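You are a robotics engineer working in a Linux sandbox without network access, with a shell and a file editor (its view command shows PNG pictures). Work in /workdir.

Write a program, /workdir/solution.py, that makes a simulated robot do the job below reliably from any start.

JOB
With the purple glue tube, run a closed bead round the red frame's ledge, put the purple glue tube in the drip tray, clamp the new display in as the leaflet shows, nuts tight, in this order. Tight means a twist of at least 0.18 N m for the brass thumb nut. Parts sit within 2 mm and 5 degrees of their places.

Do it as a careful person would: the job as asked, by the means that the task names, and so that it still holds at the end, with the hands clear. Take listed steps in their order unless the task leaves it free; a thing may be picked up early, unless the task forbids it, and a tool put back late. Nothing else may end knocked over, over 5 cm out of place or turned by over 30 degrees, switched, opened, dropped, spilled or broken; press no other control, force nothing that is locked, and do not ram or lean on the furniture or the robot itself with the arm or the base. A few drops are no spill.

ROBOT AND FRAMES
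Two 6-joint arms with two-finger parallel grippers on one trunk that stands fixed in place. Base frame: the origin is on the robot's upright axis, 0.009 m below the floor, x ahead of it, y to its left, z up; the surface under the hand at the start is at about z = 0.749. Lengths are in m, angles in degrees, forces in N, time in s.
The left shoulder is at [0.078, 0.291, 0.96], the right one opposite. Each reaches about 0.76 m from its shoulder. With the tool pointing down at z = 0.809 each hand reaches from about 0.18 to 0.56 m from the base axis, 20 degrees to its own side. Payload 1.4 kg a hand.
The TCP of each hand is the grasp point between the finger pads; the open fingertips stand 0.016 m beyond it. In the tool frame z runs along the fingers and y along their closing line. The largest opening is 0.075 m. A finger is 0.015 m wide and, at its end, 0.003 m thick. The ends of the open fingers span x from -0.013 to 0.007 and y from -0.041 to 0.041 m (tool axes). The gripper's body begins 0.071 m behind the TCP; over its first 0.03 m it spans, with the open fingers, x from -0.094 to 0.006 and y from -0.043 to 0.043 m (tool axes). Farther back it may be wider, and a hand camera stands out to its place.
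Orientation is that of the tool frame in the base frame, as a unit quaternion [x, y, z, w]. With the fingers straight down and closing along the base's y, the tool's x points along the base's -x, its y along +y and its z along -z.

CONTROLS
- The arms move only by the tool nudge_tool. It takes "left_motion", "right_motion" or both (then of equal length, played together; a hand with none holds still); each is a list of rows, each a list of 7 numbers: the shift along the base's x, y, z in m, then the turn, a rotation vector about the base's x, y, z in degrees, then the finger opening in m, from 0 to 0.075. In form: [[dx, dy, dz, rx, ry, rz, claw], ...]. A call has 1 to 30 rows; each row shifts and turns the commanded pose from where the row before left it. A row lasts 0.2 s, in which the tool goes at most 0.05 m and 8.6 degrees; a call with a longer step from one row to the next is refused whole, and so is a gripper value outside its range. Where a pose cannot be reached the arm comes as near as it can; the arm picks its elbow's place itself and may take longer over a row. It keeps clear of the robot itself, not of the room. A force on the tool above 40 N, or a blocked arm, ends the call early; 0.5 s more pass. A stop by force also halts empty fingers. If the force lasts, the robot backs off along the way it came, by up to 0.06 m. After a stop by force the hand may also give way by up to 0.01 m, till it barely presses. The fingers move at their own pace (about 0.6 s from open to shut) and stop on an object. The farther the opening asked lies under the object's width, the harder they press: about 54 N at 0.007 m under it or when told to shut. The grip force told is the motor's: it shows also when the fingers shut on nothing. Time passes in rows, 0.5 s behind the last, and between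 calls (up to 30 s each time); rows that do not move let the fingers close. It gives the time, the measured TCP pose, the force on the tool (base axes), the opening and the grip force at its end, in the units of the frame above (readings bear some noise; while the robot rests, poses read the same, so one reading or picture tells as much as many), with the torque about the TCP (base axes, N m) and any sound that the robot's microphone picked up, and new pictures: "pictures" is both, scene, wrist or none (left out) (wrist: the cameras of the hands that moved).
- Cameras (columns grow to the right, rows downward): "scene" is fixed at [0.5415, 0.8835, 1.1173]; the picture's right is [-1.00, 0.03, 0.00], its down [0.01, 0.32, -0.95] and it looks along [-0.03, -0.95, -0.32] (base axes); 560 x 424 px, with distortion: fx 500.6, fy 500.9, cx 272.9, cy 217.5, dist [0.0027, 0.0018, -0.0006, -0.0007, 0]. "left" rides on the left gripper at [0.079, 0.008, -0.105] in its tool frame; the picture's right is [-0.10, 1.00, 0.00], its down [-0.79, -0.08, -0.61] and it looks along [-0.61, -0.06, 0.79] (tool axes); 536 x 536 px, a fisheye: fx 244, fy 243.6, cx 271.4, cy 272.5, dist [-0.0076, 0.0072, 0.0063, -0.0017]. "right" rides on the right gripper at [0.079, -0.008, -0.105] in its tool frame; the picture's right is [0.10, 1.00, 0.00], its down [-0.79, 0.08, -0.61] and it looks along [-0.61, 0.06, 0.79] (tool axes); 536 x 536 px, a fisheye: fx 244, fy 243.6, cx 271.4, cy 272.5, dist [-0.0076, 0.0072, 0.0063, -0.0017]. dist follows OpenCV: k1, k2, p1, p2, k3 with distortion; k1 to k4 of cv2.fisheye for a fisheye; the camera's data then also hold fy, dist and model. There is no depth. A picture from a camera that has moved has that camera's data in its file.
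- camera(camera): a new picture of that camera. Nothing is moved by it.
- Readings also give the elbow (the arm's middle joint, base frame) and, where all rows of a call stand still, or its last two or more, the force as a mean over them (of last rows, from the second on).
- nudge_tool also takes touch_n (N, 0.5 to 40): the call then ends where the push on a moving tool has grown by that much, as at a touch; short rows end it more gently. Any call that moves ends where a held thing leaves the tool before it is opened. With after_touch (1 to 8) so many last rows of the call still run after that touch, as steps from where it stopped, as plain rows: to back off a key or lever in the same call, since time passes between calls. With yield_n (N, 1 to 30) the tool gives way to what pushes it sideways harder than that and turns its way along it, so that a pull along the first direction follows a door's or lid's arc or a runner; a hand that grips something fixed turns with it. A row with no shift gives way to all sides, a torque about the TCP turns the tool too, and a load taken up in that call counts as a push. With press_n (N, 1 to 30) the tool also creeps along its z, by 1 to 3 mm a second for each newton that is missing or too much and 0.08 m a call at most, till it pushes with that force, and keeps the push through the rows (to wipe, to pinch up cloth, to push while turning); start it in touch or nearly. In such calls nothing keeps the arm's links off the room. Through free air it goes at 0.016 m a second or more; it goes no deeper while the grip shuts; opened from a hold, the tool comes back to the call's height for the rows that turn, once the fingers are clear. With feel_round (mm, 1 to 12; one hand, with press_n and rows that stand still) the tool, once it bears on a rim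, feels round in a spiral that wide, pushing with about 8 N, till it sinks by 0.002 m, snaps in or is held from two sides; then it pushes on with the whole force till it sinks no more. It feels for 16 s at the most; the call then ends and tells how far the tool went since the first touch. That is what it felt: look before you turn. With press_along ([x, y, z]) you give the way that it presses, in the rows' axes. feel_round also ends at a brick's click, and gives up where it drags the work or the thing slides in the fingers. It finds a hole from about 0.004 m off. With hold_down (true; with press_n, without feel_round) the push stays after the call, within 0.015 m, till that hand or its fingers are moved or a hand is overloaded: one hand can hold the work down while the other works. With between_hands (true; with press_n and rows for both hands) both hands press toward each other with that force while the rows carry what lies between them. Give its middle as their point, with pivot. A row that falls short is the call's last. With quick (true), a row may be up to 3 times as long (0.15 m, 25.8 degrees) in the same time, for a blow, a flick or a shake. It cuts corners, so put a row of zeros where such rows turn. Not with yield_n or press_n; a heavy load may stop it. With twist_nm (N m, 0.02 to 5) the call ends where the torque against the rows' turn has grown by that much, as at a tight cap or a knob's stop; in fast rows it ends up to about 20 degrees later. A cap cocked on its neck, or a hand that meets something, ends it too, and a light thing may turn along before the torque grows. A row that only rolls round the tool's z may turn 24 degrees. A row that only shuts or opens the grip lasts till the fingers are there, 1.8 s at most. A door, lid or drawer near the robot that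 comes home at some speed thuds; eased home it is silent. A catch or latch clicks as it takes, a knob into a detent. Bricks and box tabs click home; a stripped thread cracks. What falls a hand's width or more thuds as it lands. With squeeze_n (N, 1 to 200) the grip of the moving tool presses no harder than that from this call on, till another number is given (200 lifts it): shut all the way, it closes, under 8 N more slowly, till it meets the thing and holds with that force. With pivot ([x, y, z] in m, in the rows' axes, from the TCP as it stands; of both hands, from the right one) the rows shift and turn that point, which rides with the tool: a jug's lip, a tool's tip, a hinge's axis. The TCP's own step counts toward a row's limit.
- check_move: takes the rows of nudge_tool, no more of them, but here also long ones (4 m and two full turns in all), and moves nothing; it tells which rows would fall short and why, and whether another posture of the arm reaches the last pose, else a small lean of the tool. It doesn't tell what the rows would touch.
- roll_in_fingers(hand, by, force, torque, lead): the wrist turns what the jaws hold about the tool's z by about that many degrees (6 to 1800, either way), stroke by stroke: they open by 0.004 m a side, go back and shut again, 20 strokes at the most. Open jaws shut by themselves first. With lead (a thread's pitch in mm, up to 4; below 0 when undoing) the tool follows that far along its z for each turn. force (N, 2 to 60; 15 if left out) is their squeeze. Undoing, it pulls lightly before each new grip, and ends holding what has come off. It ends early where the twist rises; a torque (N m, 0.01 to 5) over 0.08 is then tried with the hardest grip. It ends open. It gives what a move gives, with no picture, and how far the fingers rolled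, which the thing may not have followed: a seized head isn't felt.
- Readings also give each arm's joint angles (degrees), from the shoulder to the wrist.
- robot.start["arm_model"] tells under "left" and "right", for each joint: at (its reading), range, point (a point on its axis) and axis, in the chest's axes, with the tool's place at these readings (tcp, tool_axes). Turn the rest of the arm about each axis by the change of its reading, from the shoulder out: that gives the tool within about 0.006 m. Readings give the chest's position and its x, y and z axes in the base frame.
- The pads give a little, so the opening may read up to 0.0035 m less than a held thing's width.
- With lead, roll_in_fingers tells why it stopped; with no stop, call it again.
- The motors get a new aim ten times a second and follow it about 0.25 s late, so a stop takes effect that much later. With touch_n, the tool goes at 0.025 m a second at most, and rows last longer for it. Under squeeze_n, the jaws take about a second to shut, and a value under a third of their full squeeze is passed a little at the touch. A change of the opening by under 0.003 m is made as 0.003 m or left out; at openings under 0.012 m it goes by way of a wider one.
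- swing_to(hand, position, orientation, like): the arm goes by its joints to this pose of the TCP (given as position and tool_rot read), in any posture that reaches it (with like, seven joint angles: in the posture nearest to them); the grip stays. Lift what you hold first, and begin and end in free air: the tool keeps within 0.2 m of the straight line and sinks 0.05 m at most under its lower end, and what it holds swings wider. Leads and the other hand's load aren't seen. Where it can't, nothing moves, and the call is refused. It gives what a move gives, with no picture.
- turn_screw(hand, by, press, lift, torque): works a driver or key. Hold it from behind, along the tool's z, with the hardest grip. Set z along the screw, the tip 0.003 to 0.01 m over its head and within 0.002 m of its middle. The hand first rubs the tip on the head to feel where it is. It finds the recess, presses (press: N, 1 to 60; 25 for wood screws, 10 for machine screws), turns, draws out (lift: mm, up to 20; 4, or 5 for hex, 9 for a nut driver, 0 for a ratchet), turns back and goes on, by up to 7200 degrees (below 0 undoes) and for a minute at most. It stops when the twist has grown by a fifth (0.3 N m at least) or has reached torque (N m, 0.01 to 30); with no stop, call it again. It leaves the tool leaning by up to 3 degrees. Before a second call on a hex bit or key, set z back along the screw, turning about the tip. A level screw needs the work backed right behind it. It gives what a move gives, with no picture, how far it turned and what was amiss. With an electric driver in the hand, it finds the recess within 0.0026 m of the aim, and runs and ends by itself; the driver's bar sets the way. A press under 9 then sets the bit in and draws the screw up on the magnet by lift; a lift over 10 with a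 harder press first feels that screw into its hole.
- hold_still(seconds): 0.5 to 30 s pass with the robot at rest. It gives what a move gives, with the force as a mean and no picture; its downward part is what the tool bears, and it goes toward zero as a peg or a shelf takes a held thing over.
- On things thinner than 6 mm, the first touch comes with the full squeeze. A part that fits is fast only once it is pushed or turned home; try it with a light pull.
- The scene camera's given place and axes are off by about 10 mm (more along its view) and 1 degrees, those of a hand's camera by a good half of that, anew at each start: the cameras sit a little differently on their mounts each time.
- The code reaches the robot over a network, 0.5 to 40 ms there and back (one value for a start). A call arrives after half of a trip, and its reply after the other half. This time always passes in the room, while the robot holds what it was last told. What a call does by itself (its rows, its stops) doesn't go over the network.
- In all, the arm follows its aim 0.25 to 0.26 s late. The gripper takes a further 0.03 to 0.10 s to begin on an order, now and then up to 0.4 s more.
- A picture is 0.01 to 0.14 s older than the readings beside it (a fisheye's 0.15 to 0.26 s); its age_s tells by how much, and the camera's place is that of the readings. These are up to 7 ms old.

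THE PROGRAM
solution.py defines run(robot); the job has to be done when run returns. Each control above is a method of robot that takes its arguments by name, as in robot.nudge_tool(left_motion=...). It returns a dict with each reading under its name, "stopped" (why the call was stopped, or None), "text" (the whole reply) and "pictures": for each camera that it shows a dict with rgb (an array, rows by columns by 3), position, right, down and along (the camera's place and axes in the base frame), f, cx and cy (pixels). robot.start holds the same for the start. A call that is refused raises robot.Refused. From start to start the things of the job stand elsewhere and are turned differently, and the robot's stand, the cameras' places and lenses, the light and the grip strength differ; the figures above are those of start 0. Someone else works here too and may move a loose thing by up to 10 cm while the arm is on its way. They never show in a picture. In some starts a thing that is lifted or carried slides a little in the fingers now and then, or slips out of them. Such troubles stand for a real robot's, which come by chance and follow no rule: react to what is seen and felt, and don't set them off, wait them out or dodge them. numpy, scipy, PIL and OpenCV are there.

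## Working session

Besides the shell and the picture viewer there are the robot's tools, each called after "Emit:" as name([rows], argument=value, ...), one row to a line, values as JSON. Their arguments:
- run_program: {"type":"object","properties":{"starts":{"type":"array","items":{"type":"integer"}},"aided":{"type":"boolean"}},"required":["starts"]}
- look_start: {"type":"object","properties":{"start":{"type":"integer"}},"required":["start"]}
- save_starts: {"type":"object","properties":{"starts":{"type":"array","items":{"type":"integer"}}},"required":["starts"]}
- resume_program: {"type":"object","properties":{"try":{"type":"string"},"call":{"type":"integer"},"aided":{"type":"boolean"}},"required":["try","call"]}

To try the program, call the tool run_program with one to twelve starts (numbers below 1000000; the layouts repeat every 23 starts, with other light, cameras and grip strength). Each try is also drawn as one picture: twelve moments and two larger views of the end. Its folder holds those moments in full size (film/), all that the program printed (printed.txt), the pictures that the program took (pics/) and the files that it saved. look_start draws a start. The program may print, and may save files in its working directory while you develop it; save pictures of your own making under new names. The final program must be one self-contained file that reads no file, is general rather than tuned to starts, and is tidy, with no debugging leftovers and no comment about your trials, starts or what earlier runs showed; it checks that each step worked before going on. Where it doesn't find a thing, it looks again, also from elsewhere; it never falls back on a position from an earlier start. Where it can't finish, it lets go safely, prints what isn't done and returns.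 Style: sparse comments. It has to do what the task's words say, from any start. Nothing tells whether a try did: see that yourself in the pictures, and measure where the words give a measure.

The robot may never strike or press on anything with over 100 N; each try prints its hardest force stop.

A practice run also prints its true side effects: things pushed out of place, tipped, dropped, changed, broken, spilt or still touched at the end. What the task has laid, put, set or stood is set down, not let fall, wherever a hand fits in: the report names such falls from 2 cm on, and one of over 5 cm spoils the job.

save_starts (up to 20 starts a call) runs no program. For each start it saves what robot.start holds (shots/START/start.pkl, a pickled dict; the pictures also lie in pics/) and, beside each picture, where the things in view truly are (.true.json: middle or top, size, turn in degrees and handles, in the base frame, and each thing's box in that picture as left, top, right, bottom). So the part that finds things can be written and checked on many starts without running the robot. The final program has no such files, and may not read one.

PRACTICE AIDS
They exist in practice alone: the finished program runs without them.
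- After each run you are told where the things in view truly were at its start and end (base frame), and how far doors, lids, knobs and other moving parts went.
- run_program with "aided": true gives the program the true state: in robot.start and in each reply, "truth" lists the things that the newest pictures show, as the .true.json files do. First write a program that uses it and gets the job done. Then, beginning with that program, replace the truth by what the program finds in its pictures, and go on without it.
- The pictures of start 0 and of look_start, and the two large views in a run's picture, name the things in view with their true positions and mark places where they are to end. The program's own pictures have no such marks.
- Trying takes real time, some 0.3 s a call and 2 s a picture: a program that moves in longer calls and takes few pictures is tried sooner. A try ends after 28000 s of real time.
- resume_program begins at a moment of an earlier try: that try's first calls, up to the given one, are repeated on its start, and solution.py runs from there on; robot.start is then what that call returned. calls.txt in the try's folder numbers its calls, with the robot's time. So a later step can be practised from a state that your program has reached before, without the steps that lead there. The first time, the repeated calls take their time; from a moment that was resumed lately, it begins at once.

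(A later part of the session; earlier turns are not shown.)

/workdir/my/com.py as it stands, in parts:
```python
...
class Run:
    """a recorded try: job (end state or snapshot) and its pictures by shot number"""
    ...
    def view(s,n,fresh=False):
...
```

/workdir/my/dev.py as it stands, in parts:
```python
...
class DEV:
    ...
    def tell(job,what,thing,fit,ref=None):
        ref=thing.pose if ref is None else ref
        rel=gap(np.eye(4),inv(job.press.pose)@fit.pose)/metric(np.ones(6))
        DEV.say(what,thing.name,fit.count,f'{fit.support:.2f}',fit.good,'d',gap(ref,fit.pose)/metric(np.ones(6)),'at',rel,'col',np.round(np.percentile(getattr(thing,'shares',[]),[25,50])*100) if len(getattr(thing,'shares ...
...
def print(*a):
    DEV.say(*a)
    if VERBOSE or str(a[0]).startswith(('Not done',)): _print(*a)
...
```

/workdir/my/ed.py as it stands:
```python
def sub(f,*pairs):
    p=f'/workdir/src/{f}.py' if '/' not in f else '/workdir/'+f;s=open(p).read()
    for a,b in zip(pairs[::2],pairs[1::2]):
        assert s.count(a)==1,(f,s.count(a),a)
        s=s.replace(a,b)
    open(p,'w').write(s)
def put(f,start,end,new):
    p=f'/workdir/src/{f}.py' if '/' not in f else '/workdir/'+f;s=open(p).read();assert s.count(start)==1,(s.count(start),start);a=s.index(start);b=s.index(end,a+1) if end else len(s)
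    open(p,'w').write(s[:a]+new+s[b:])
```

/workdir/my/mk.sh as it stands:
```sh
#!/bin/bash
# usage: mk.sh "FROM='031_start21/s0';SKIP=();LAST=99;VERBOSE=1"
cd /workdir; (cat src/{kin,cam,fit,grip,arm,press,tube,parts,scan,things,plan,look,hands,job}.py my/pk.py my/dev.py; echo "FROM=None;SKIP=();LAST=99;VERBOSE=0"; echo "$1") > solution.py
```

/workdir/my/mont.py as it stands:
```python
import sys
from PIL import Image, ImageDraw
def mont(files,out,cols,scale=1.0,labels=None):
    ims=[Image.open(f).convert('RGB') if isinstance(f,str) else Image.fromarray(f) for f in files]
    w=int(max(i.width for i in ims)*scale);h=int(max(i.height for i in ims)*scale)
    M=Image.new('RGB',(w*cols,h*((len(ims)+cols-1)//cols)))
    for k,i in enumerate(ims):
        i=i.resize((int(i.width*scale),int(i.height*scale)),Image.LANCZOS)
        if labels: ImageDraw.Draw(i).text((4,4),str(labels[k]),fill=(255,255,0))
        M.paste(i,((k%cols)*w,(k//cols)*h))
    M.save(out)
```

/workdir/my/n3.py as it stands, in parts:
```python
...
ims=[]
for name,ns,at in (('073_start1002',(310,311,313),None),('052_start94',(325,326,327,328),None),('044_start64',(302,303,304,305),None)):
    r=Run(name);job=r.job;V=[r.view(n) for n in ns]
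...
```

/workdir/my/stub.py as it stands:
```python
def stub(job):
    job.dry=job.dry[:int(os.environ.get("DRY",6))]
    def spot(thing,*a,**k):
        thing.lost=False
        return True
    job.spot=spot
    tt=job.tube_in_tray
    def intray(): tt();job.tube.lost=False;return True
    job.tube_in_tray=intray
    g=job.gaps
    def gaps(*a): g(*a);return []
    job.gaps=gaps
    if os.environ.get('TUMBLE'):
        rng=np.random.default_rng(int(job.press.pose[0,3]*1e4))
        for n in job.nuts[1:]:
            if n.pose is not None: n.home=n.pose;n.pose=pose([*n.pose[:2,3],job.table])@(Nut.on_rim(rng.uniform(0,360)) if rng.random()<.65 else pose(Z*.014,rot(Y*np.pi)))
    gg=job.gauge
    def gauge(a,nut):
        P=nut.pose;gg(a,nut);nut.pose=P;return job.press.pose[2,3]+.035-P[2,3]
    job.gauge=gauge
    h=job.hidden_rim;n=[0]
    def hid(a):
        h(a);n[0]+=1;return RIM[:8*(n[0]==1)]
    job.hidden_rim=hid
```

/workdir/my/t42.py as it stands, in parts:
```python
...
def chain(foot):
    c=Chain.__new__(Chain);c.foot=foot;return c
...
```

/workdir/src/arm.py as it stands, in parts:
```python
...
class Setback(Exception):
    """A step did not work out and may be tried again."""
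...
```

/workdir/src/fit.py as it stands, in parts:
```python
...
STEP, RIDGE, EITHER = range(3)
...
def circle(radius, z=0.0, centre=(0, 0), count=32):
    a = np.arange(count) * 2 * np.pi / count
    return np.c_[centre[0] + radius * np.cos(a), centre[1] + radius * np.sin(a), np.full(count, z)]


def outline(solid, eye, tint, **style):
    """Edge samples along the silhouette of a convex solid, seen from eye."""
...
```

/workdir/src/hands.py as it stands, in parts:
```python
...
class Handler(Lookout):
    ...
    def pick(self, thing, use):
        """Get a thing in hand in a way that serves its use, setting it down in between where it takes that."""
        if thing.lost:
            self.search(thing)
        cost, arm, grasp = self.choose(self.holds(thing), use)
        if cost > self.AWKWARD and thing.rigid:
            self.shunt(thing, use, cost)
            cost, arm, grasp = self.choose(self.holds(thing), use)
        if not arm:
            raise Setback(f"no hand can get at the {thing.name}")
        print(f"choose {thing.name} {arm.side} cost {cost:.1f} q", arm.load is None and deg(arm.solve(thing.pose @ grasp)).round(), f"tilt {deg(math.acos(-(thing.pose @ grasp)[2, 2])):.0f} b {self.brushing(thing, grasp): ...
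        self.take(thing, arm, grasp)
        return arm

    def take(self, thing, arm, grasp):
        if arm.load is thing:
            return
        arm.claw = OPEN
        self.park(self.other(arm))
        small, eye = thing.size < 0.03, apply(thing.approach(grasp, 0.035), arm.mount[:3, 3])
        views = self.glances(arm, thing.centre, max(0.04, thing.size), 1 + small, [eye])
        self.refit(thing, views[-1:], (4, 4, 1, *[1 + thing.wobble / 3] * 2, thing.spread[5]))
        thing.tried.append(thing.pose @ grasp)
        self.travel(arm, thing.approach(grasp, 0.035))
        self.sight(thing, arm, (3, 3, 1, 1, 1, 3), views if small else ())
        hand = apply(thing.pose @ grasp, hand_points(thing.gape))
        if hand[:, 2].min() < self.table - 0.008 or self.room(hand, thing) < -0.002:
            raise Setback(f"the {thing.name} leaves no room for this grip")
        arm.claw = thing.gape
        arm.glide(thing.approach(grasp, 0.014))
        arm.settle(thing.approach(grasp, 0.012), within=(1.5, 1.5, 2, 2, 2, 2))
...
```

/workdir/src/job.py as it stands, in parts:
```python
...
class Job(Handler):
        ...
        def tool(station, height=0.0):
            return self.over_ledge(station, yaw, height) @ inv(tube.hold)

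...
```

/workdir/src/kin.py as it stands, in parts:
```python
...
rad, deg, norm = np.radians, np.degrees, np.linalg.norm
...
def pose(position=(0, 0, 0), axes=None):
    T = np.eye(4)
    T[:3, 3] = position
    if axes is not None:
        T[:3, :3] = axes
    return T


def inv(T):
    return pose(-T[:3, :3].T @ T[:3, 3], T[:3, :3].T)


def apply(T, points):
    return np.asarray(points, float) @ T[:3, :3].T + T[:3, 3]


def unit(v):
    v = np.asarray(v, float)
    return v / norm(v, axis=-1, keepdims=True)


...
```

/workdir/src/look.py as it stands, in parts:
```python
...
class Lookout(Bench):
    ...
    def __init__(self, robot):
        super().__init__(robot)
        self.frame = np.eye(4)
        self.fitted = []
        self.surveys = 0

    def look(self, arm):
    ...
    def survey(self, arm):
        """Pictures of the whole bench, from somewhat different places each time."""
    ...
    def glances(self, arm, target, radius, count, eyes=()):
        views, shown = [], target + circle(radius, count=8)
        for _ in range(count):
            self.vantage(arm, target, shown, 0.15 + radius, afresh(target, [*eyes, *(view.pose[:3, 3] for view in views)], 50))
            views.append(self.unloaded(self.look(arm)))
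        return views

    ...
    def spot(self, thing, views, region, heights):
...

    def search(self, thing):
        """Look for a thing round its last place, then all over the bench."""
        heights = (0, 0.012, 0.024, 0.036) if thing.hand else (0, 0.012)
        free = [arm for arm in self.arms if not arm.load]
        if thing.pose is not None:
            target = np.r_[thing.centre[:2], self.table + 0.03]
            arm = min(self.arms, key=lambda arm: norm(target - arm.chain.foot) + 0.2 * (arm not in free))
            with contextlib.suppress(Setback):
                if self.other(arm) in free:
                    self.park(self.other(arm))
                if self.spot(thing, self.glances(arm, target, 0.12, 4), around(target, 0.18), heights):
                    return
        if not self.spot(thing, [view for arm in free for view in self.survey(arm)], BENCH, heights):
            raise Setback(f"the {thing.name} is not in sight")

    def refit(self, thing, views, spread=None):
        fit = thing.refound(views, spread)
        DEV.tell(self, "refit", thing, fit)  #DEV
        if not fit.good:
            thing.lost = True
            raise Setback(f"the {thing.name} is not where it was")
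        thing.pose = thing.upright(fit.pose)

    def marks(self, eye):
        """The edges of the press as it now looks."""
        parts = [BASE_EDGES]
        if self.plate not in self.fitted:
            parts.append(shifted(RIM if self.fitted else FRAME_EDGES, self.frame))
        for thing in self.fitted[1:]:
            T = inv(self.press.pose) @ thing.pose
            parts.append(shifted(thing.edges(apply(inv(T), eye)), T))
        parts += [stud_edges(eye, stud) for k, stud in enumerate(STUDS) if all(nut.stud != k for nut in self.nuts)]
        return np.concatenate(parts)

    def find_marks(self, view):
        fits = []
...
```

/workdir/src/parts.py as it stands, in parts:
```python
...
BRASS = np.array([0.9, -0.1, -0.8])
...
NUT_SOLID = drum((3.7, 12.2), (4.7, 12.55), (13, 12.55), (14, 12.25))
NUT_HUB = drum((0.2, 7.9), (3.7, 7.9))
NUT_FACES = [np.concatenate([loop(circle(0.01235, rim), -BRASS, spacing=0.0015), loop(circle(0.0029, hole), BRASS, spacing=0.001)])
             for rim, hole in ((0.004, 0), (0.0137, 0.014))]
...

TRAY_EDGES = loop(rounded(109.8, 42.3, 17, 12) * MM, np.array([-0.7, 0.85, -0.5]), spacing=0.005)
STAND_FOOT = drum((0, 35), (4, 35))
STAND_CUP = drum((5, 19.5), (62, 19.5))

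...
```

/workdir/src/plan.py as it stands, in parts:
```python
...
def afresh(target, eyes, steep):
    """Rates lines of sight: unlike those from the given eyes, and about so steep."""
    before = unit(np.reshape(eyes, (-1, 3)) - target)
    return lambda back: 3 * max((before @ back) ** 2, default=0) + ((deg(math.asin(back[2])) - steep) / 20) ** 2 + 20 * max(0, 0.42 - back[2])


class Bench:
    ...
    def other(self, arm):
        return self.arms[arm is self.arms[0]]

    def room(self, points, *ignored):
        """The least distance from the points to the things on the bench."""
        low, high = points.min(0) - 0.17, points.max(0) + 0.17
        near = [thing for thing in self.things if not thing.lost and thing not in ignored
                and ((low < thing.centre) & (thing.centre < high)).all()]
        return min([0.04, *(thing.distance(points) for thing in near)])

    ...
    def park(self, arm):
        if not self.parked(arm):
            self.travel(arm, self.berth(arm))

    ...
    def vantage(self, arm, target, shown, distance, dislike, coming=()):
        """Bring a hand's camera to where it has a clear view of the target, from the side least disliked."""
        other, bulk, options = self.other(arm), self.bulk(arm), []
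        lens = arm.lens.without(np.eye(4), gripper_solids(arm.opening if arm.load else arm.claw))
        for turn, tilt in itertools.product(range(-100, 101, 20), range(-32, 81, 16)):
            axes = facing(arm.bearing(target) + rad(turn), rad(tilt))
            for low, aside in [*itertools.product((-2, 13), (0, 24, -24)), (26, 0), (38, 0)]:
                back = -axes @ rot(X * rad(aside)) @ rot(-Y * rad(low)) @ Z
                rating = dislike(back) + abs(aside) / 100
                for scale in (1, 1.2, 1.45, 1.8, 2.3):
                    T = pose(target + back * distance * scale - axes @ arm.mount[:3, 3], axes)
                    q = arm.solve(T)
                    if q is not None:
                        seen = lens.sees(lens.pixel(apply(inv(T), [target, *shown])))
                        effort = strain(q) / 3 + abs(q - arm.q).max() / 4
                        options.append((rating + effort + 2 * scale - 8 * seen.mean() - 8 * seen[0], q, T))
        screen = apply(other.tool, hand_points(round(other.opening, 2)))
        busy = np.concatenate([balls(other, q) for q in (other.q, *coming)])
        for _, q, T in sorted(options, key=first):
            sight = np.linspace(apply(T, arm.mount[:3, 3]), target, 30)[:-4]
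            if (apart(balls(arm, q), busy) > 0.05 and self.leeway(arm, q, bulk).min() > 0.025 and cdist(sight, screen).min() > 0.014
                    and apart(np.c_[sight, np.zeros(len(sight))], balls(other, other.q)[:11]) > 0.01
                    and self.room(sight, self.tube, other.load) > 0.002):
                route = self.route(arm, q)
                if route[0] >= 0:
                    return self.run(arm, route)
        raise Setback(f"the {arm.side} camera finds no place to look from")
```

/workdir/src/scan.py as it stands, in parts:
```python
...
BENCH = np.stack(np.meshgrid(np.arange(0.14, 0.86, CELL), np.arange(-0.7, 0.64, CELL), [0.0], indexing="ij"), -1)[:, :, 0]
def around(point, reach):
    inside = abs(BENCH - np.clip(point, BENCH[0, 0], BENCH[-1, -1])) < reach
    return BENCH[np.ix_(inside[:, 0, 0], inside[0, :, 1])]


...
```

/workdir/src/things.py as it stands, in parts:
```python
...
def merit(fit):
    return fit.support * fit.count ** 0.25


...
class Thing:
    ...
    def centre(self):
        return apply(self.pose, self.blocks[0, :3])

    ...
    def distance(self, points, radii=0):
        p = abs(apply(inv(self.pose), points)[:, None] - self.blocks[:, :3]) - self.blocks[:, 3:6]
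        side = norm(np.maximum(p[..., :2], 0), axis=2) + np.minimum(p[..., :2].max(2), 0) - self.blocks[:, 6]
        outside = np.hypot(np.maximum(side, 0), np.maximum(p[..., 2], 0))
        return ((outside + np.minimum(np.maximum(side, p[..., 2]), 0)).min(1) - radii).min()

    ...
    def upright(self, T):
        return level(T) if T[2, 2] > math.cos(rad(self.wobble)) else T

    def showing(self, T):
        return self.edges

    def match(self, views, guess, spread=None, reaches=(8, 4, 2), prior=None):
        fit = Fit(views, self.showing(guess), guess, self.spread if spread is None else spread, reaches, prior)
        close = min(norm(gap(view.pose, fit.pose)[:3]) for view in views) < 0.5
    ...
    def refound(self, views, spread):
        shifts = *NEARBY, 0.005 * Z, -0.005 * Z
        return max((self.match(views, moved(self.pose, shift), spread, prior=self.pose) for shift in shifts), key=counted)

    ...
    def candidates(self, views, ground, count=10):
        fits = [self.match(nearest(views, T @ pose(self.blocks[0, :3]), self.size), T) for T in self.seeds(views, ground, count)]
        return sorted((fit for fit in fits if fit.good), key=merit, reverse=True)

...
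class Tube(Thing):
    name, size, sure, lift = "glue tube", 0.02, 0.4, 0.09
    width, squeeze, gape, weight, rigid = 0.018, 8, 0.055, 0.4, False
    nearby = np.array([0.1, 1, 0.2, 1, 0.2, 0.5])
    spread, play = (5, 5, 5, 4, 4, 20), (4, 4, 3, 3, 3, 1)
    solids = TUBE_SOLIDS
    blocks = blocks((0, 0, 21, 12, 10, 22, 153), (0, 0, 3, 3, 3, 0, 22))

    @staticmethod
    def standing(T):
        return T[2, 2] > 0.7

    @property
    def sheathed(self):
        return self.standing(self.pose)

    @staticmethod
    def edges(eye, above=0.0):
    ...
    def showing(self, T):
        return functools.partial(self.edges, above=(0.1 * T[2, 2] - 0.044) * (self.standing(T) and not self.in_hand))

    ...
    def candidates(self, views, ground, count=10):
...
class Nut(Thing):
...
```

```bash
cd /workdir && cp -r src old/src_073 && python - <<'E'
import sys; sys.path.insert(0,'my')
from ed import *
sub('plan','''                    and self.room(sight, self.tube, other.load) > 0.002):''','''                    and self.room(sight, self.tube, other.load) > 0.002 and self.trunk.distance(sight) > 0.015):''')
sub('look','''        self.surveys = 0
''','''        self.surveys, self.fruitless = 0, []
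''','''        views, shown = [], target + circle(radius, count=8)
        for _ in range(count):
            self.vantage(arm, target, shown, 0.15 + radius, afresh(target, [*eyes, *(view.pose[:3, 3] for view in views)], 50))
''','''        """Close pictures from several sides, and from other sides than those that lately showed nothing."""
        views, shown = [], target + circle(radius, count=8)
        for _ in range(count):
            used = [*eyes, *(view.pose[:3, 3] for view in self.fruitless + views)]
            self.vantage(arm, target, shown, 0.15 + radius, afresh(target, used, 50))
''')
put('look','''    def search(self, thing):''','''    def marks(self, eye):''','''    def search(self, thing):
        """Look for a thing round its last place, then all over the bench; what shows from afar has to bear a closer look."""
        heights = (0, 0.012, 0.024, 0.036) if thing.hand else (0, 0.012)
        free, was = [arm for arm in self.arms if not arm.load], thing.pose

        def close_by(radius, unseen):
            target = np.r_[thing.centre[:2], self.table + 0.03]
            arm = min(self.arms, key=lambda arm: norm(target - arm.chain.foot) + 0.2 * (arm not in free))
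            try:
                if self.other(arm) in free:
                    self.park(self.other(arm))
                views = self.glances(arm, target, radius, 4)
            except Setback:
                return unseen
            found = self.spot(thing, views, around(target, 1.5 * radius), heights)
            self.fruitless = [] if found else views[::2]
            return found

        if was is not None and close_by(0.12, False):
            return
        if not self.spot(thing, [view for arm in free for view in self.survey(arm)], BENCH, heights) or (
                thing in self.nuts and not close_by(0.04, True)):
            thing.pose, thing.lost = was, True
            raise Setback(f"the {thing.name} is not in sight")

    def refit(self, thing, views, spread=None):
        fit = thing.refound(views, spread)
        DEV.tell(self, "refit", thing, fit)  #DEV
        self.fruitless = [] if fit.good else views
        if not fit.good:
            thing.lost = True
            raise Setback(f"the {thing.name} is not where it was")
        thing.pose = thing.upright(fit.pose)

''')
sub('hands','''        self.refit(thing, views[-1:], (4, 4, 1, *[1 + thing.wobble / 3] * 2, thing.spread[5]))
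''','''        spread = 4, 4, 1, *[1 + thing.wobble / 3] * 2, thing.spread[5]
        views = [view for view in views if thing.refound([view], spread).good] or views
        self.refit(thing, views[-1:], spread)
''','''        if not arm:
            raise Setback(f"no hand can get at''','''        if not arm:
            thing.lost = not thing.in_hand
            raise Setback(f"no hand can get at''')
E
cat src/scan.py | head -120; python my/n3.py
```

```text
# ----------------------------------------------------- searching the bench

CELL = 0.003
BENCH = np.stack(np.meshgrid(np.arange(0.14, 0.86, CELL), np.arange(-0.7, 0.64, CELL), [0.0], indexing="ij"), -1)[:, :, 0]


def around(point, reach):
    inside = abs(BENCH - np.clip(point, BENCH[0, 0], BENCH[-1, -1])) < reach
    return BENCH[np.ix_(inside[:, 0, 0], inside[0, :, 1])]


def sharpness(view, points):
    rays = view.pose[:3, 3] - points
    return np.maximum(rays[..., 2], 0.02) / norm(rays, axis=-1) ** 3


def slopes(views, points):
    """Colour gradient over a level grid, blended from all views."""
    total, weights = 0, 1e-3
    for view in views:
        uv = view.pixel(points)
        colour = view.sample(view.rgb, uv)
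        weight = (cv2.erode(view.sees(uv).astype(np.uint8), None) * sharpness(view, points) ** 2).astype(np.float32)
        total += np.stack([cv2.Sobel(colour, -1, 0, 1), cv2.Sobel(colour, -1, 1, 0)]) * weight[..., None]
        weights += weight[..., None]
    return total / weights / 8


def scan(views, edges, ground, yaws, count):
    """The poses on a level grid where a model's edges show best."""
    edges = edges(Z) if callable(edges) else edges
    edges = edges[edges["kind"] != RIDGE]
    edges = edges[::max(1, len(edges) // 70)]
    rows, cols, rim = *ground.shape[:2], 60

    @functools.cache
    def field(level):
        return slopes(views, ground + Z * level * 0.008)

    @functools.cache
    def response(level, tint, either, sector):
        down, right = field(level) if either else field(level) @ np.float32(tint)[:, None]
        c, s = math.cos(sector * np.pi / 12), math.sin(sector * np.pi / 12)
        across, along = down * c + right * s, norm(right * c - down * s, axis=2)
        across = norm(across, axis=2) if either else across[..., 0]
        return np.pad(cv2.dilate(np.maximum(across - along, 0) / (abs(across) + 1.5), None), rim)

    scores = np.zeros((len(yaws), rows, cols), np.float32)
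    for score, yaw in zip(scores, yaws):
        for edge in shifted(edges, pose(axes=rot(Z * yaw))):
            i, j = np.round(edge["at"][:2] / CELL).astype(int) + rim
            sector = round(math.atan2(edge["out"][1], edge["out"][0]) * 12 / np.pi) % 24
            score += response(round(edge["at"][2] / 0.008), tuple(edge["tint"]), edge["kind"] == EITHER, sector)[i:i + rows, j:j + cols]
        score[:] = cv2.blur(score, (3, 3))
    seeds = []
    for _ in range(count):
        k, i, j = np.unravel_index(scores.argmax(), scores.shape)
        seeds.append(pose(ground[i, j], rot(Z * yaws[k])))
        scan.last.append(scores[k, i, j] / len(edges))  #DEV
        scores[abs(wrap(yaws - yaws[k])) < rad(25), max(i - 5, 0):i + 6, max(j - 5, 0):j + 6] = 0
    return seeds
scan.last = []  #DEV


def nearest(views, T, size, count=6):
    """The views that show most of a thing at T, and largest."""
    points = apply(T, circle(size, 0.01, count=8))
    worth = [(view.sees(view.pixel(points)) * sharpness(view, points) ** 0.5).sum() for view in views]
    return [views[k] for k in np.argsort(worth)[:-count - 1:-1]]


def tones(views, points):
    """The logarithm of the points' colour in each view that shows them."""
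    pixels = [view.pixel(points) for view in views]
    return np.ma.stack([np.ma.array(np.log(view.sample(view.rgb, uv) + 25), mask=np.dstack([~view.sees(uv)] * 3))
                        for view, uv in zip(views, pixels)])


def purpleness(views, points):
    """The share of the views in which each point looks purple."""
    colour = tones(views, points)
    return (colour[..., ::2].min(-1) - colour[..., 1] > 0.11).mean(0).filled(0)


def purple_patches(views, points):
    """Poses of the purple patches of about the tube's size, with y along them."""
    purple = purpleness(views, points) > 0.55
    labels, count = ndimage.label(ndimage.binary_dilation(purple, iterations=4))
    for label in range(count):
        patch = points[purple & (labels == label + 1)]
        middle, size, turn = cv2.minAreaRect(patch[:, :2].astype(np.float32))
        if len(patch) > 15 and 0.045 < max(size) < 0.11:
            yield pose([*middle, patch[0, 2]], rot(Z * rad(turn + 90 * (size[0] > size[1]))))


class Ground:
    """Where the green mat lies bare, and where unknown things stand up from it."""

    GRID = BENCH[::3, ::3]

    def __init__(self, views, table, middle):
        flat = tones(views, self.GRID + Z * table)
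        cast = np.ma.median(flat - np.ma.median(flat, 0), (1, 2), keepdims=True)
        ground = np.ma.median(flat - cast, 0)
        near = np.ma.compress_rows(ground[norm((self.GRID - middle)[..., :2], axis=2) < 0.25])
        green = np.median(near[near @ GREEN >= np.percentile(near @ GREEN, 45)], 0)
        off = ground - green
        self.bare = (off.std(2) < 0.05).filled(False)
        self.dull = (ground.std(2) < 0.15).filled(False) & ~self.bare
        mat = ndimage.binary_opening((off[..., 1] - off[..., ::2].max(2) > -0.07).filled(False))
        mat = cv2.fillConvexPoly(mat.astype(np.uint8), cv2.convexHull(np.argwhere(mat.T)), 1)
        mat = ndimage.binary_erosion(mat, iterations=6, border_value=1)
        posts = []
        for height in (0.03, 0.045, 0.06):
            layer = tones(views, self.GRID + Z * (table + height)) - cast
            usual = np.ma.median(layer, 0)
            alike = (((layer - usual).std(3) < 0.09).mean(0) > 0.7) & (layer.count(0)[..., 0] >= 3)
            vivid = ((usual - green).std(2) > 0.11) & (usual.std(2) > 0.15)
073_start1002 90 -140.0
3
  old 168 0.53 [ 0.8  -0.6  -0.07] [0.02 0.21 0.78] rival 0.48 [-0.62  0.78 -0.03] single 0.49 0.63 0.51
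  both 390 0.67 [-0.66  0.75 -0.01] [ 2.37 -1.03 -0.46] rival 0.57 [ 0.77 -0.63 -0.08] single 0.70 0.76 0.69
  sil 198 0.65 [-0.67  0.74 -0.02] [ 2.18 -0.93 -0.24] rival 0.60 [ 0.76 -0.64 -0.1 ] single 0.77 0.94 0.75
052_start94 90 -120.0
4
  old 189 0.65 [ 0.24 -0.93 -0.28] [ 1.96 -0.05  1.57] rival 0.63 [-0.52  0.8   0.31] single 0.86 0.63 0.70 0.71
  both 389 0.65 [-0.46  0.81  0.36] [ 5.08 -4.02 -1.25] rival 0.64 [ 0.49 -0.79 -0.38] single 0.74 0.70 0.69 0.77
  sil 252 0.67 [ 0.91 -0.39  0.11] [ 2.14 -0.92 -1.25] rival 0.65 [-0.92  0.38 -0.11] single 0.87 0.90 0.95 0.71Traceback (most recent call last):
  File "/workdir/my/n3.py", line 11, in <module>
    r=Run(name);job=r.job;V=[r.view(n) for n in ns]
  File "/workdir/my/com.py", line 168, in __init__
    s.dir=glob.glob(f'/workdir/runs/{name}')[0];s.job=pload(f'{s.dir}/end.pkl');s.looks={}
                                                      ~~~~~^^^^^^^^^^^^^^^^^^^^
  File "<string>", line 12, in pload
FileNotFoundError: [Errno 2] No such file or directory: '/workdir/runs/044_start64/end.pkl'
```

```bash
cd /workdir && diff -r old/src_073 src
```

```text
diff -r old/src_073/hands.py src/hands.py
61a62
>             thing.lost = not thing.in_hand
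74c75,77
<         self.refit(thing, views[-1:], (4, 4, 1, *[1 + thing.wobble / 3] * 2, thing.spread[5]))
---
>         spread = 4, 4, 1, *[1 + thing.wobble / 3] * 2, thing.spread[5]
>         views = [view for view in views if thing.refound([view], spread).good] or views
>         self.refit(thing, views[-1:], spread)
diff -r old/src_073/look.py src/look.py
14c14
<         self.surveys = 0
---
>         self.surveys, self.fruitless = 0, []
40a41
>         """Close pictures from several sides, and from other sides than those that lately showed nothing."""
43c44,45
<             self.vantage(arm, target, shown, 0.15 + radius, afresh(target, [*eyes, *(view.pose[:3, 3] for view in views)], 50))
---
>             used = [*eyes, *(view.pose[:3, 3] for view in self.fruitless + views)]
>             self.vantage(arm, target, shown, 0.15 + radius, afresh(target, used, 50))
105c107
<         """Look for a thing round its last place, then all over the bench."""
---
>         """Look for a thing round its last place, then all over the bench; what shows from afar has to bear a closer look."""
107,108c109,111
<         free = [arm for arm in self.arms if not arm.load]
<         if thing.pose is not None:
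---
>         free, was = [arm for arm in self.arms if not arm.load], thing.pose
> 
>         def close_by(radius, unseen):
111c114
<             with contextlib.suppress(Setback):
---
>             try:
114,116c117,128
<                 if self.spot(thing, self.glances(arm, target, 0.12, 4), around(target, 0.18), heights):
<                     return
<         if not self.spot(thing, [view for arm in free for view in self.survey(arm)], BENCH, heights):
---
>                 views = self.glances(arm, target, radius, 4)
>             except Setback:
>                 return unseen
>             found = self.spot(thing, views, around(target, 1.5 * radius), heights)
>             self.fruitless = [] if found else views[::2]
>             return found
> 
>         if was is not None and close_by(0.12, False):
>             return
>         if not self.spot(thing, [view for arm in free for view in self.survey(arm)], BENCH, heights) or (
>                 thing in self.nuts and not close_by(0.04, True)):
>             thing.pose, thing.lost = was, True
121a134
>         self.fruitless = [] if fit.good else views
diff -r old/src_073/plan.py src/plan.py
198c198
<                     and self.room(sight, self.tube, other.load) > 0.002):
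---
>                     and self.room(sight, self.tube, other.load) > 0.002 and self.trunk.distance(sight) > 0.015):
```

View /workdir/my/m0.png

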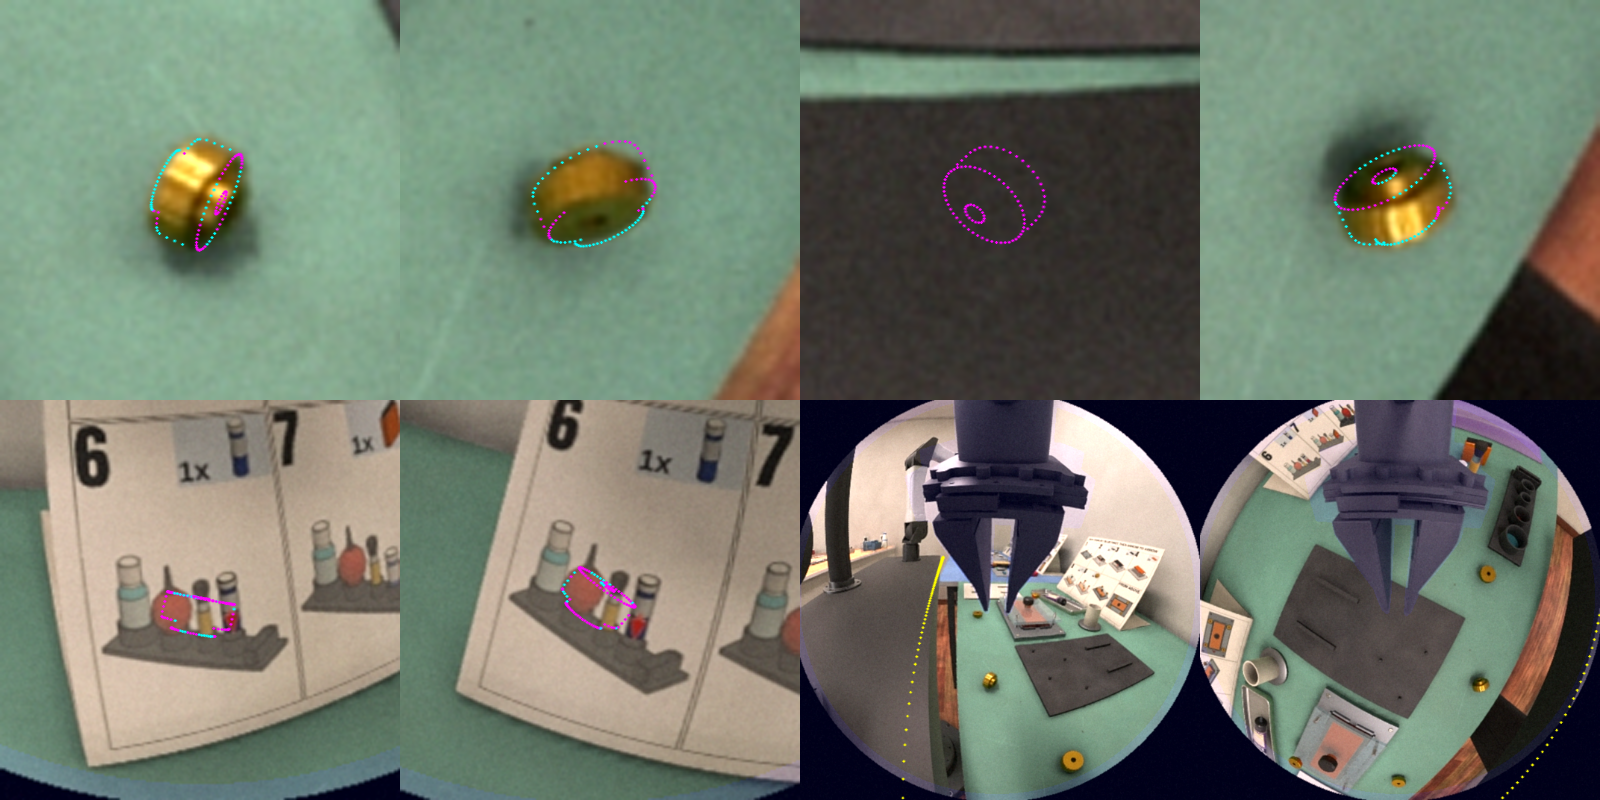

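```bash
cd /workdir && sed -n 20,36p src/parts.py && grep -n "def outline" -A22 src/*.py | head -50 && sed -i "s/,('044_start64',(302,303,304,305),None)//" my/n3.py && python my/n3.py
```

```text
                              *(loop(circle(0.00386, 0.008, stud), LIGHT, kind=EITHER) for stud in STUDS)])
NUT_SOLID = drum((3.7, 12.2), (4.7, 12.55), (13, 12.55), (14, 12.25))
NUT_HUB = drum((0.2, 7.9), (3.7, 7.9))
NUT_FACES = [np.concatenate([loop(circle(0.01235, rim), -BRASS, spacing=0.0015), loop(circle(0.0029, hole), BRASS, spacing=0.001)])
             for rim, hole in ((0.004, 0), (0.0137, 0.014))]


def pad_edges(eye, half_width):
    shape, top = (loop(rounded(half_width, 71.83, 8) * MM, -ORANGE, drop=drop, spacing=0.003) for drop in (0.0075, 0))
    return np.concatenate([shape, top[((eye - top["at"]) * top["out"]).sum(1) > 0.25 * abs(eye[2])]])


def plate_edges(eye):
    return np.concatenate([SHEET_EDGES, outline(KNOB, eye, LIGHT)])


def nut_edges(eye):
src/fit.py:49:def outline(solid, eye, tint, **style):
src/fit.py-50-    """Edge samples along the silhouette of a convex solid, seen from eye."""
src/fit.py-51-    ahead = unit(solid.mean(0) - eye)
src/fit.py-52-    right = unit(np.cross(ahead, [0.01, 0.02, 1]))
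src/fit.py-53-    rays = solid - eye
src/fit.py-54-    flat = np.c_[rays @ right, rays @ np.cross(ahead, right)] / (rays @ ahead)[:, None]
src/fit.py-55-    hull = solid[cv2.convexHull(flat.astype(np.float32), returnPoints=False).ravel()]
src/fit.py-56-    edges = loop(hull, tint, **style)
src/fit.py-57-    edges["out"] = unit(np.cross(edges["along"], edges["at"] - eye))
src/fit.py-58-    return edges
src/fit.py-59-
src/fit.py-60-
src/fit.py-61-def toward(edges, eye, least=0.25):
src/fit.py-62-    return edges[(unit((eye - edges["at"]) * [1, 1, 0]) * edges["out"]).sum(1) > least]
src/fit.py-63-
src/fit.py-64-
src/fit.py-65-class Match:
src/fit.py-66-    """Where the edges of a model at pose T (in the camera's frame) show in a picture."""
src/fit.py-67-
src/fit.py-68-    def __init__(self, view, T, edges, reach, least=1.2):
src/fit.py-69-        eye = inv(T)[:3, 3]
src/fit.py-70-        if callable(edges):
src/fit.py-71-            edges = edges(eye)
073_start1002 90 -140.0
3
  old 168 0.53 [ 0.8  -0.6  -0.07] [0.02 0.21 0.78] rival 0.48 [-0.62  0.78 -0.03] single 0.49 0.63 0.51
  both 390 0.67 [-0.66  0.75 -0.01] [ 2.37 -1.03 -0.46] rival 0.57 [ 0.77 -0.63 -0.08] single 0.70 0.76 0.69
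  sil 198 0.65 [-0.67  0.74 -0.02] [ 2.18 -0.93 -0.24] rival 0.60 [ 0.76 -0.64 -0.1 ] single 0.77 0.94 0.75
052_start94 90 -120.0
4
  old 189 0.65 [ 0.24 -0.93 -0.28] [ 1.96 -0.05  1.57] rival 0.63 [-0.52  0.8   0.31] single 0.86 0.63 0.70 0.71
  both 389 0.65 [-0.46  0.81  0.36] [ 5.08 -4.02 -1.25] rival 0.64 [ 0.49 -0.79 -0.38] single 0.74 0.70 0.69 0.77
  sil 252 0.67 [ 0.91 -0.39  0.11] [ 2.14 -0.92 -1.25] rival 0.65 [-0.92  0.38 -0.11] single 0.87 0.90 0.95 0.71
```

View /workdir/my/m0.png

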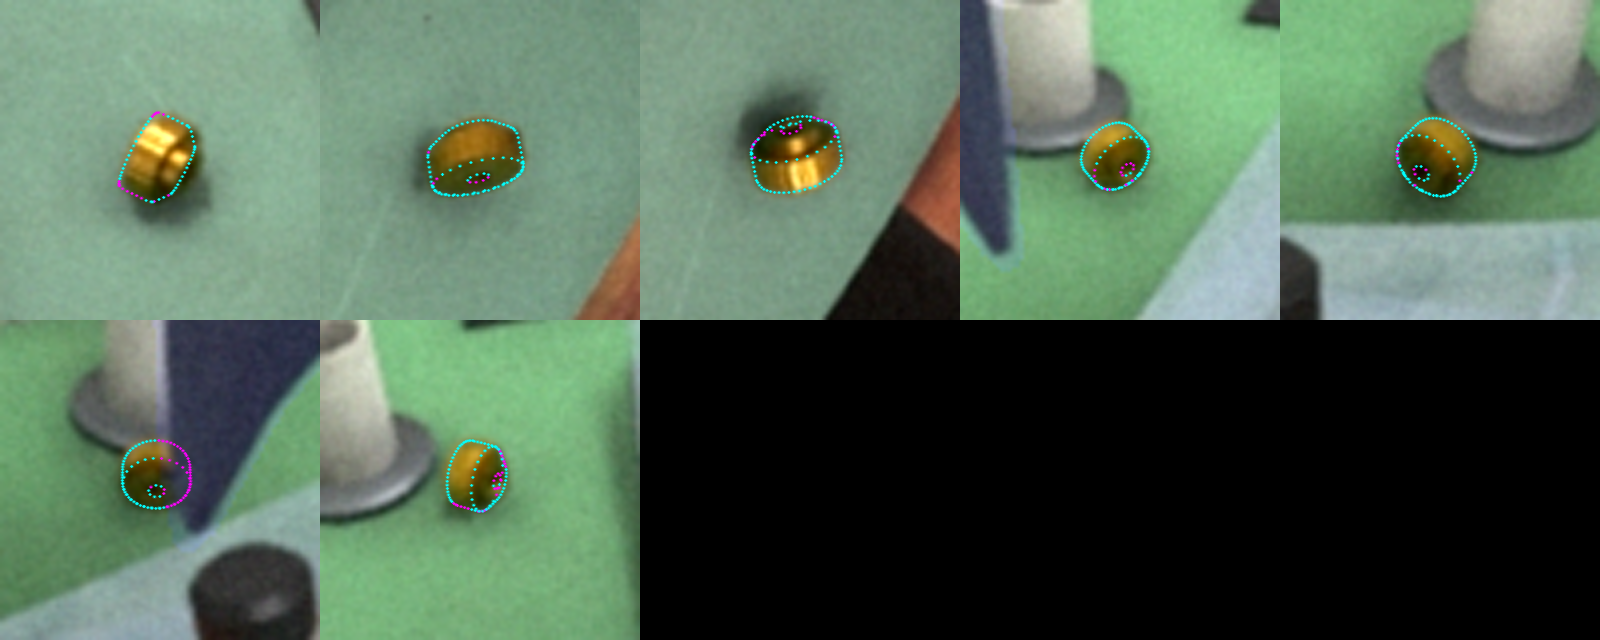

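```bash
cd /workdir && python - <<'E'
import sys; sys.path.insert(0,'my')
from ed import *
sub('parts','''

TRAY_EDGES =''','''

def tipped_nut_edges(eye):
    steep = unit(eye - 0.009 * Z)[2]
    face = NUT_FACES[int(steep > 0)][::2].copy()
    face["kind"] = EITHER
    shape = outline(np.r_[NUT_SOLID, NUT_HUB], eye, -BRASS, spacing=0.0015)
    return np.concatenate([shape, face]) if abs(steep) > 0.25 else shape


TRAY_EDGES =''')
sub('things','''    @staticmethod
    def on_rim(heading):''','''    def showing(self, T):
        return self.edges if self.in_hand or abs(T[2, 2]) > 0.7 else tipped_nut_edges

    @staticmethod
    def on_rim(heading):''')
E
my/mk.sh "" && sed -n 160,200p my/com.py; grep -n "refit thumb\|spot thumb" runs/073_start1002/detail.txt | head -20; ls runs | grep 073
```

```text
def show(im,name='m0'): cv2.imwrite(f'/workdir/my/{name}.png',np.ascontiguousarray(np.asarray(im).clip(0,255).astype(np.uint8)[...,::-1]))
class DEV:
    shots=0;tries=3
    say=staticmethod(lambda *a:None);tell=staticmethod(lambda *a:None)
class Run:
    """a recorded try: job (end state or snapshot) and its pictures by shot number"""
    def __init__(s,name,snap='end'):
        import glob
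        s.dir=glob.glob(f'/workdir/runs/{name}')[0];s.job=pload(f'{s.dir}/end.pkl');s.looks={}
        for a in s.job.arms:
            for l in a.log:
                if isinstance(l[0],str): s.looks[l[4]]=(a,l)
        s.files=sorted((f for f in glob.glob(s.dir+'/pics/*.png') if not os.path.basename(f).startswith('000_') and 'scene' not in f),key=lambda f:int(os.path.basename(f).split('_')[0]))
        s.first=max(s.looks)-len(s.files)+1
        if snap!='end': s.job=pload(f'{s.dir}/{snap}.pkl')
    def view(s,n,fresh=False):
        import json
        a,l=s.looks[n];f=s.files[n-s.first];d=json.load(open(f[:-3]+'json'));d['rgb']=cv2.imread(f)[...,::-1]
        v=View(d);v.q,v.arm,v.opening,v.truth,v.load=l[1],a,l[2],l[5],l[6]
        v.pose=l[7] if len(l)>7 else l[3]
        if fresh:
            loc=a.local;a.local=loc*0;v.pose=a.place(v.q)@a.mount;a.local=loc
        v.tool=v.pose@inv(a.mount)
        return v.without(v.tool,gripper_solids(l[2]))
    def true(s,name,n=None):
        out={}
        for k in ([n] if n else sorted(s.looks)):
            for t in s.looks[k][1][5] or []:
                if name in t['name']: out[tuple(np.round(t['centre'],2))]=(apply(s.job.press.pose@inv(s.job.true),t['centre']),t)
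        return list(out.values())
def crop(v,T,edges=None,box=100,s=3,pts=None,gain=1.):
    return draw(v,inv(v.pose)@T,edges,box=box,s=s,pts=pts if edges is not None or pts is not None else np.zeros((1,3)),gain=gain)
def tile(ims,cols):
    h=max(i.shape[0] for i in ims);w=max(i.shape[1] for i in ims);ims=[np.pad(i,((0,h-i.shape[0]),(0,w-i.shape[1]),(0,0))) for i in ims]
    ims+=[ims[0]*0]*(-len(ims)%cols);return np.vstack([np.hstack(ims[k:k+cols]) for k in range(0,len(ims),cols)])
7:[18] spot thumb nut 362 0.81 True d [ 0.   0.   0.  -3.  -3.2 -0.1] at [-132.5   15.   -12.8   -3.    -3.3    3.1] col [89. 99.] ERR [ 1.  -1.  -0.8]
8:[18] spot thumb nut 353 0.77 True d [ 0.   0.   0.  -5.  -9.1 -0.4] at [  19.8 -147.7   -6.9   -4.8   -9.2    3.1] col [89. 99.] ERR [ 1.7 -0.1 -1. ]
9:[18] spot thumb nut 386 0.73 True d [ 0.   0.   0.  -8.3 -0.7 -0.1] at [-128.1 -248.4  -12.5   -8.3   -0.9    3.1] col [89. 99.] ERR [ 1.8 -1.1 -0.5]
10:[18] spot thumb nut 335 0.63 True d [  0.    0.    0.  -11.8  -2.2  -0.2] at [ -70.  -386.3  -13.2  -11.7   -2.5    3.1] col [89. 99.] ERR [ 2.5 -1.1 -1.3]
746:[288] refit thumb nut 76 0.79 True d [-0.2  2.9  0.4 -0.6 -6.7 -0. ] at [  19.4 -144.9   -6.5   -0.4   -6.7    3.5] col [87. 87.] ERR [ 1.7  2.2 -0.5]
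747:[289] refit thumb nut 65 0.68 True d [-2.8 -2.8  1.9 -0.8 -0.6  0.3] at [  16.7 -147.8   -4.6   -0.8   -0.6    3.8] col [87. 89.] ERR [-0.2 -0.7  1.4]
749:[290] refit thumb nut 60 0.62 True d [-1.   2.1  0.  -0.1 -0.1  0. ] at [  15.7 -145.9   -4.3   -0.1   -0.1    4. ] col [85. 87.] ERR [-1.2  1.2  1.7]
774:[302] refit thumb nut 99 0.56 True d [ 3.   1.1 -1.2  0.8 -3.1  0. ] at [52.9 67.2 27.8 -1.2 -3.2 75. ] col [89. 90.] ERR [ 2.1  1.5 -1.2]
794:[307] refit thumb nut 70 1.00 True d [-1.7  1.1  0.8 -2.3  2.5  0. ] at [-129.8 -247.3  -11.6   -2.4    2.5    3.2] col [101. 101.] ERR [ 0.5 -0.8  0.4]
795:[308] refit thumb nut 54 0.77 True d [ 2.8  0.8  1.2  0.7 -0.2  0.1] at [-127.  -246.4  -10.4    0.7   -0.2    3.2] col [102. 103.] ERR [ 3.  -0.2  1.6]
797:[309] refit thumb nut 71 0.75 True d [-0.3  0.1  0.2  0.2 -0.1  0.1] at [-127.4 -246.3  -10.3    0.2   -0.1    3.3] col [100. 103.] ERR [ 2.7 -0.   1.7]
803:[325] spot thumb nut 293 0.50 True d [0. 0. 0. 0. 0. 0.] at [ 311.1 -415.8   45.5   48.    48.1  -90.9] col [71. 86.] ERR [383.3 -38.1  54. ]
805:[327] refit thumb nut 70 1.00 True d [-2.6  1.6  1.   1.   4.5  0. ] at [ -72.6 -384.9  -12.2    0.9    4.5    3.4] col [102. 102.] ERR [ 0.7 -1.1 -0.2]
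806:[328] refit thumb nut 60 0.86 True d [ 3.7 -0.2  1.5  0.5 -0.4  0.1] at [ -68.9 -384.8  -10.6    0.5   -0.4    3.5] col [102. 104.] ERR [ 3.9 -1.1  1.4]
808:[329] refit thumb nut 66 0.68 True d [-0.8 -0.3  0.1  0.  -0.1  0. ] at [ -69.7 -385.2  -10.5    0.    -0.1    3.5] col [102. 105.] ERR [ 3.1 -1.4  1.5]
841:[345] refit thumb nut 119 0.64 True d [ 0.3 -0.7  0.7 -3.  -3.7  0. ] at [-49.7 -66.6  29.7   0.1  -5.1 -75. ] col [76. 93.] ERR [ 0.3 -0.7 -0.3]
861:[350] refit thumb nut 34 0.29 False d [-5.9  0.2 -2.6  2.1 10.6 18.8] at [ 305.1 -415.9   42.8   31.1   61.6  -78.9] col [71. 86.] ERR [ 446.5 -189.8   44. ]
863:[366] spot thumb nut 276 0.52 True d [0. 0. 0. 0. 0. 0.] at [ 305.1 -422.    43.8   18.5   40.5  -16.7] col [67. 77.] ERR [ 448.5 -192.7   46.8]
073_start1000
073_start1002
073_start1021
073_start1039
073_start1040
073_start1052
073_start1055
073_start1056
073_start1062
073_start1077
073_start1091
073_start1093
```

```bash
cd /workdir && grep -c tipped_nut_edges src/parts.py src/things.py && cat > my/n4.py <<'E'
import sys,re; sys.path.insert(0,'my')
from com import *
for name in ('073_start1002','073_start1000','073_start1021','073_start1040'):
    r=Run(name);job=r.job
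    L=[(int(m[1]),float(m[2])) for m in re.finditer(r'\[(\d+)\] refit thumb nut \d+ \S+ True d \[.*?\] at \[ *\S+ +\S+ +(\S+)',open(r.dir+'/detail.txt').read())]
    firsts=[n for (n,z),(m,_) in zip(L,[(0,0)]+L) if z<10 and m!=n-1]
    for n in firsts:
        try: V=[r.view(k) for k in (n-1,n,n+1)]
        except Exception as e: print('skip',n);continue
        tr=[apply(job.press.pose@inv(job.true),t['centre']) for t in V[-1].truth or [] if 'nut' in t['name']]
        p=min(tr,key=lambda p:norm(p-V[-1].tool[:3,3]))
        nut=Nut();nut.home=np.eye(4)
        F=sorted([f for h in (0,.012) for f in nut.candidates(V,around(p,.04)+Z*(job.table+h),2)],key=merit,reverse=True)
        up=[f for f in F if f.pose[2,2]>.7][:1];ot=[f for f in F if f.pose[2,2]<.7][:1]
        print(name,n,'upright',[(f.count,round(f.support,2),round(merit(f),2)) for f in up],'other',[(f.count,round(f.support,2),round(merit(f),2),round(f.pose[2,2],1)) for f in ot],flush=True)
E
timeout 560 python my/n4.py
```

```text
src/parts.py:1
src/things.py:1
073_start1002 288 upright [(192, np.float64(0.67), np.float64(2.48))] other [(164, np.float64(0.57), np.float64(2.04), np.float64(-1.0))]
073_start1002 307 upright [(165, np.float64(0.63), np.float64(2.26))] other [(135, np.float64(0.57), np.float64(1.95), np.float64(-1.0))]
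073_start1002 327 upright [(148, np.float64(0.56), np.float64(1.96))] other [(149, np.float64(0.57), np.float64(1.99), np.float64(-1.0))]
073_start1000 272 upright [(130, np.float64(0.42), np.float64(1.43))] other [(130, np.float64(0.42), np.float64(1.42), np.float64(-0.2))]
073_start1000 276 upright [(184, np.float64(0.7), np.float64(2.57))] other [(149, np.float64(0.57), np.float64(1.99), np.float64(-1.0))]
073_start1000 303 upright [(212, np.float64(0.8), np.float64(3.06))] other [(161, np.float64(0.61), np.float64(2.19), np.float64(-1.0))]
073_start1000 320 upright [(172, np.float64(0.6), np.float64(2.16))] other [(142, np.float64(0.49), np.float64(1.7), np.float64(-1.0))]
073_start1000 343 upright [(195, np.float64(0.74), np.float64(2.78))] other [(155, np.float64(0.59), np.float64(2.1), np.float64(-1.0))]
073_start1021 344 upright [(182, np.float64(0.69), np.float64(2.55))] other [(152, np.float64(0.58), np.float64(2.04), np.float64(-1.0))]
073_start1021 365 upright [(166, np.float64(0.63), np.float64(2.26))] other [(144, np.float64(0.54), np.float64(1.87), np.float64(0.2))]
073_start1021 388 upright [(205, np.float64(0.71), np.float64(2.67))] other [(166, np.float64(0.58), np.float64(2.07), np.float64(-1.0))]
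073_start1021 405 upright [(161, np.float64(0.61), np.float64(2.18))] other [(128, np.float64(0.49), np.float64(1.64), np.float64(-1.0))]
073_start1040 284 upright [(209, np.float64(0.72), np.float64(2.75))] other [(179, np.float64(0.62), np.float64(2.27), np.float64(-1.0))]
073_start1040 307 upright [(204, np.float64(0.71), np.float64(2.67))] other [(147, np.float64(0.55), np.float64(1.9), np.float64(0.3))]
073_start1040 352 upright [(166, np.float64(0.58), np.float64(2.07))] other [(151, np.float64(0.52), np.float64(1.84), np.float64(-1.0))]
073_start1040 371 upright [(206, np.float64(0.71), np.float64(2.7))] other [(176, np.float64(0.61), np.float64(2.23), np.float64(-1.0))]
```

```bash
cd /workdir && my/mk.sh "" && DRY=4 timeout 500 python my/smoke.py 0 2>&1 | tail -8; ls runs | tail -3
```

```text
0 6 108 138 230 287 376 501 689 747 915 984 1187 1256 1424 1485 1497 cpu 43
073_start1077
073_start1091
073_start1093
```

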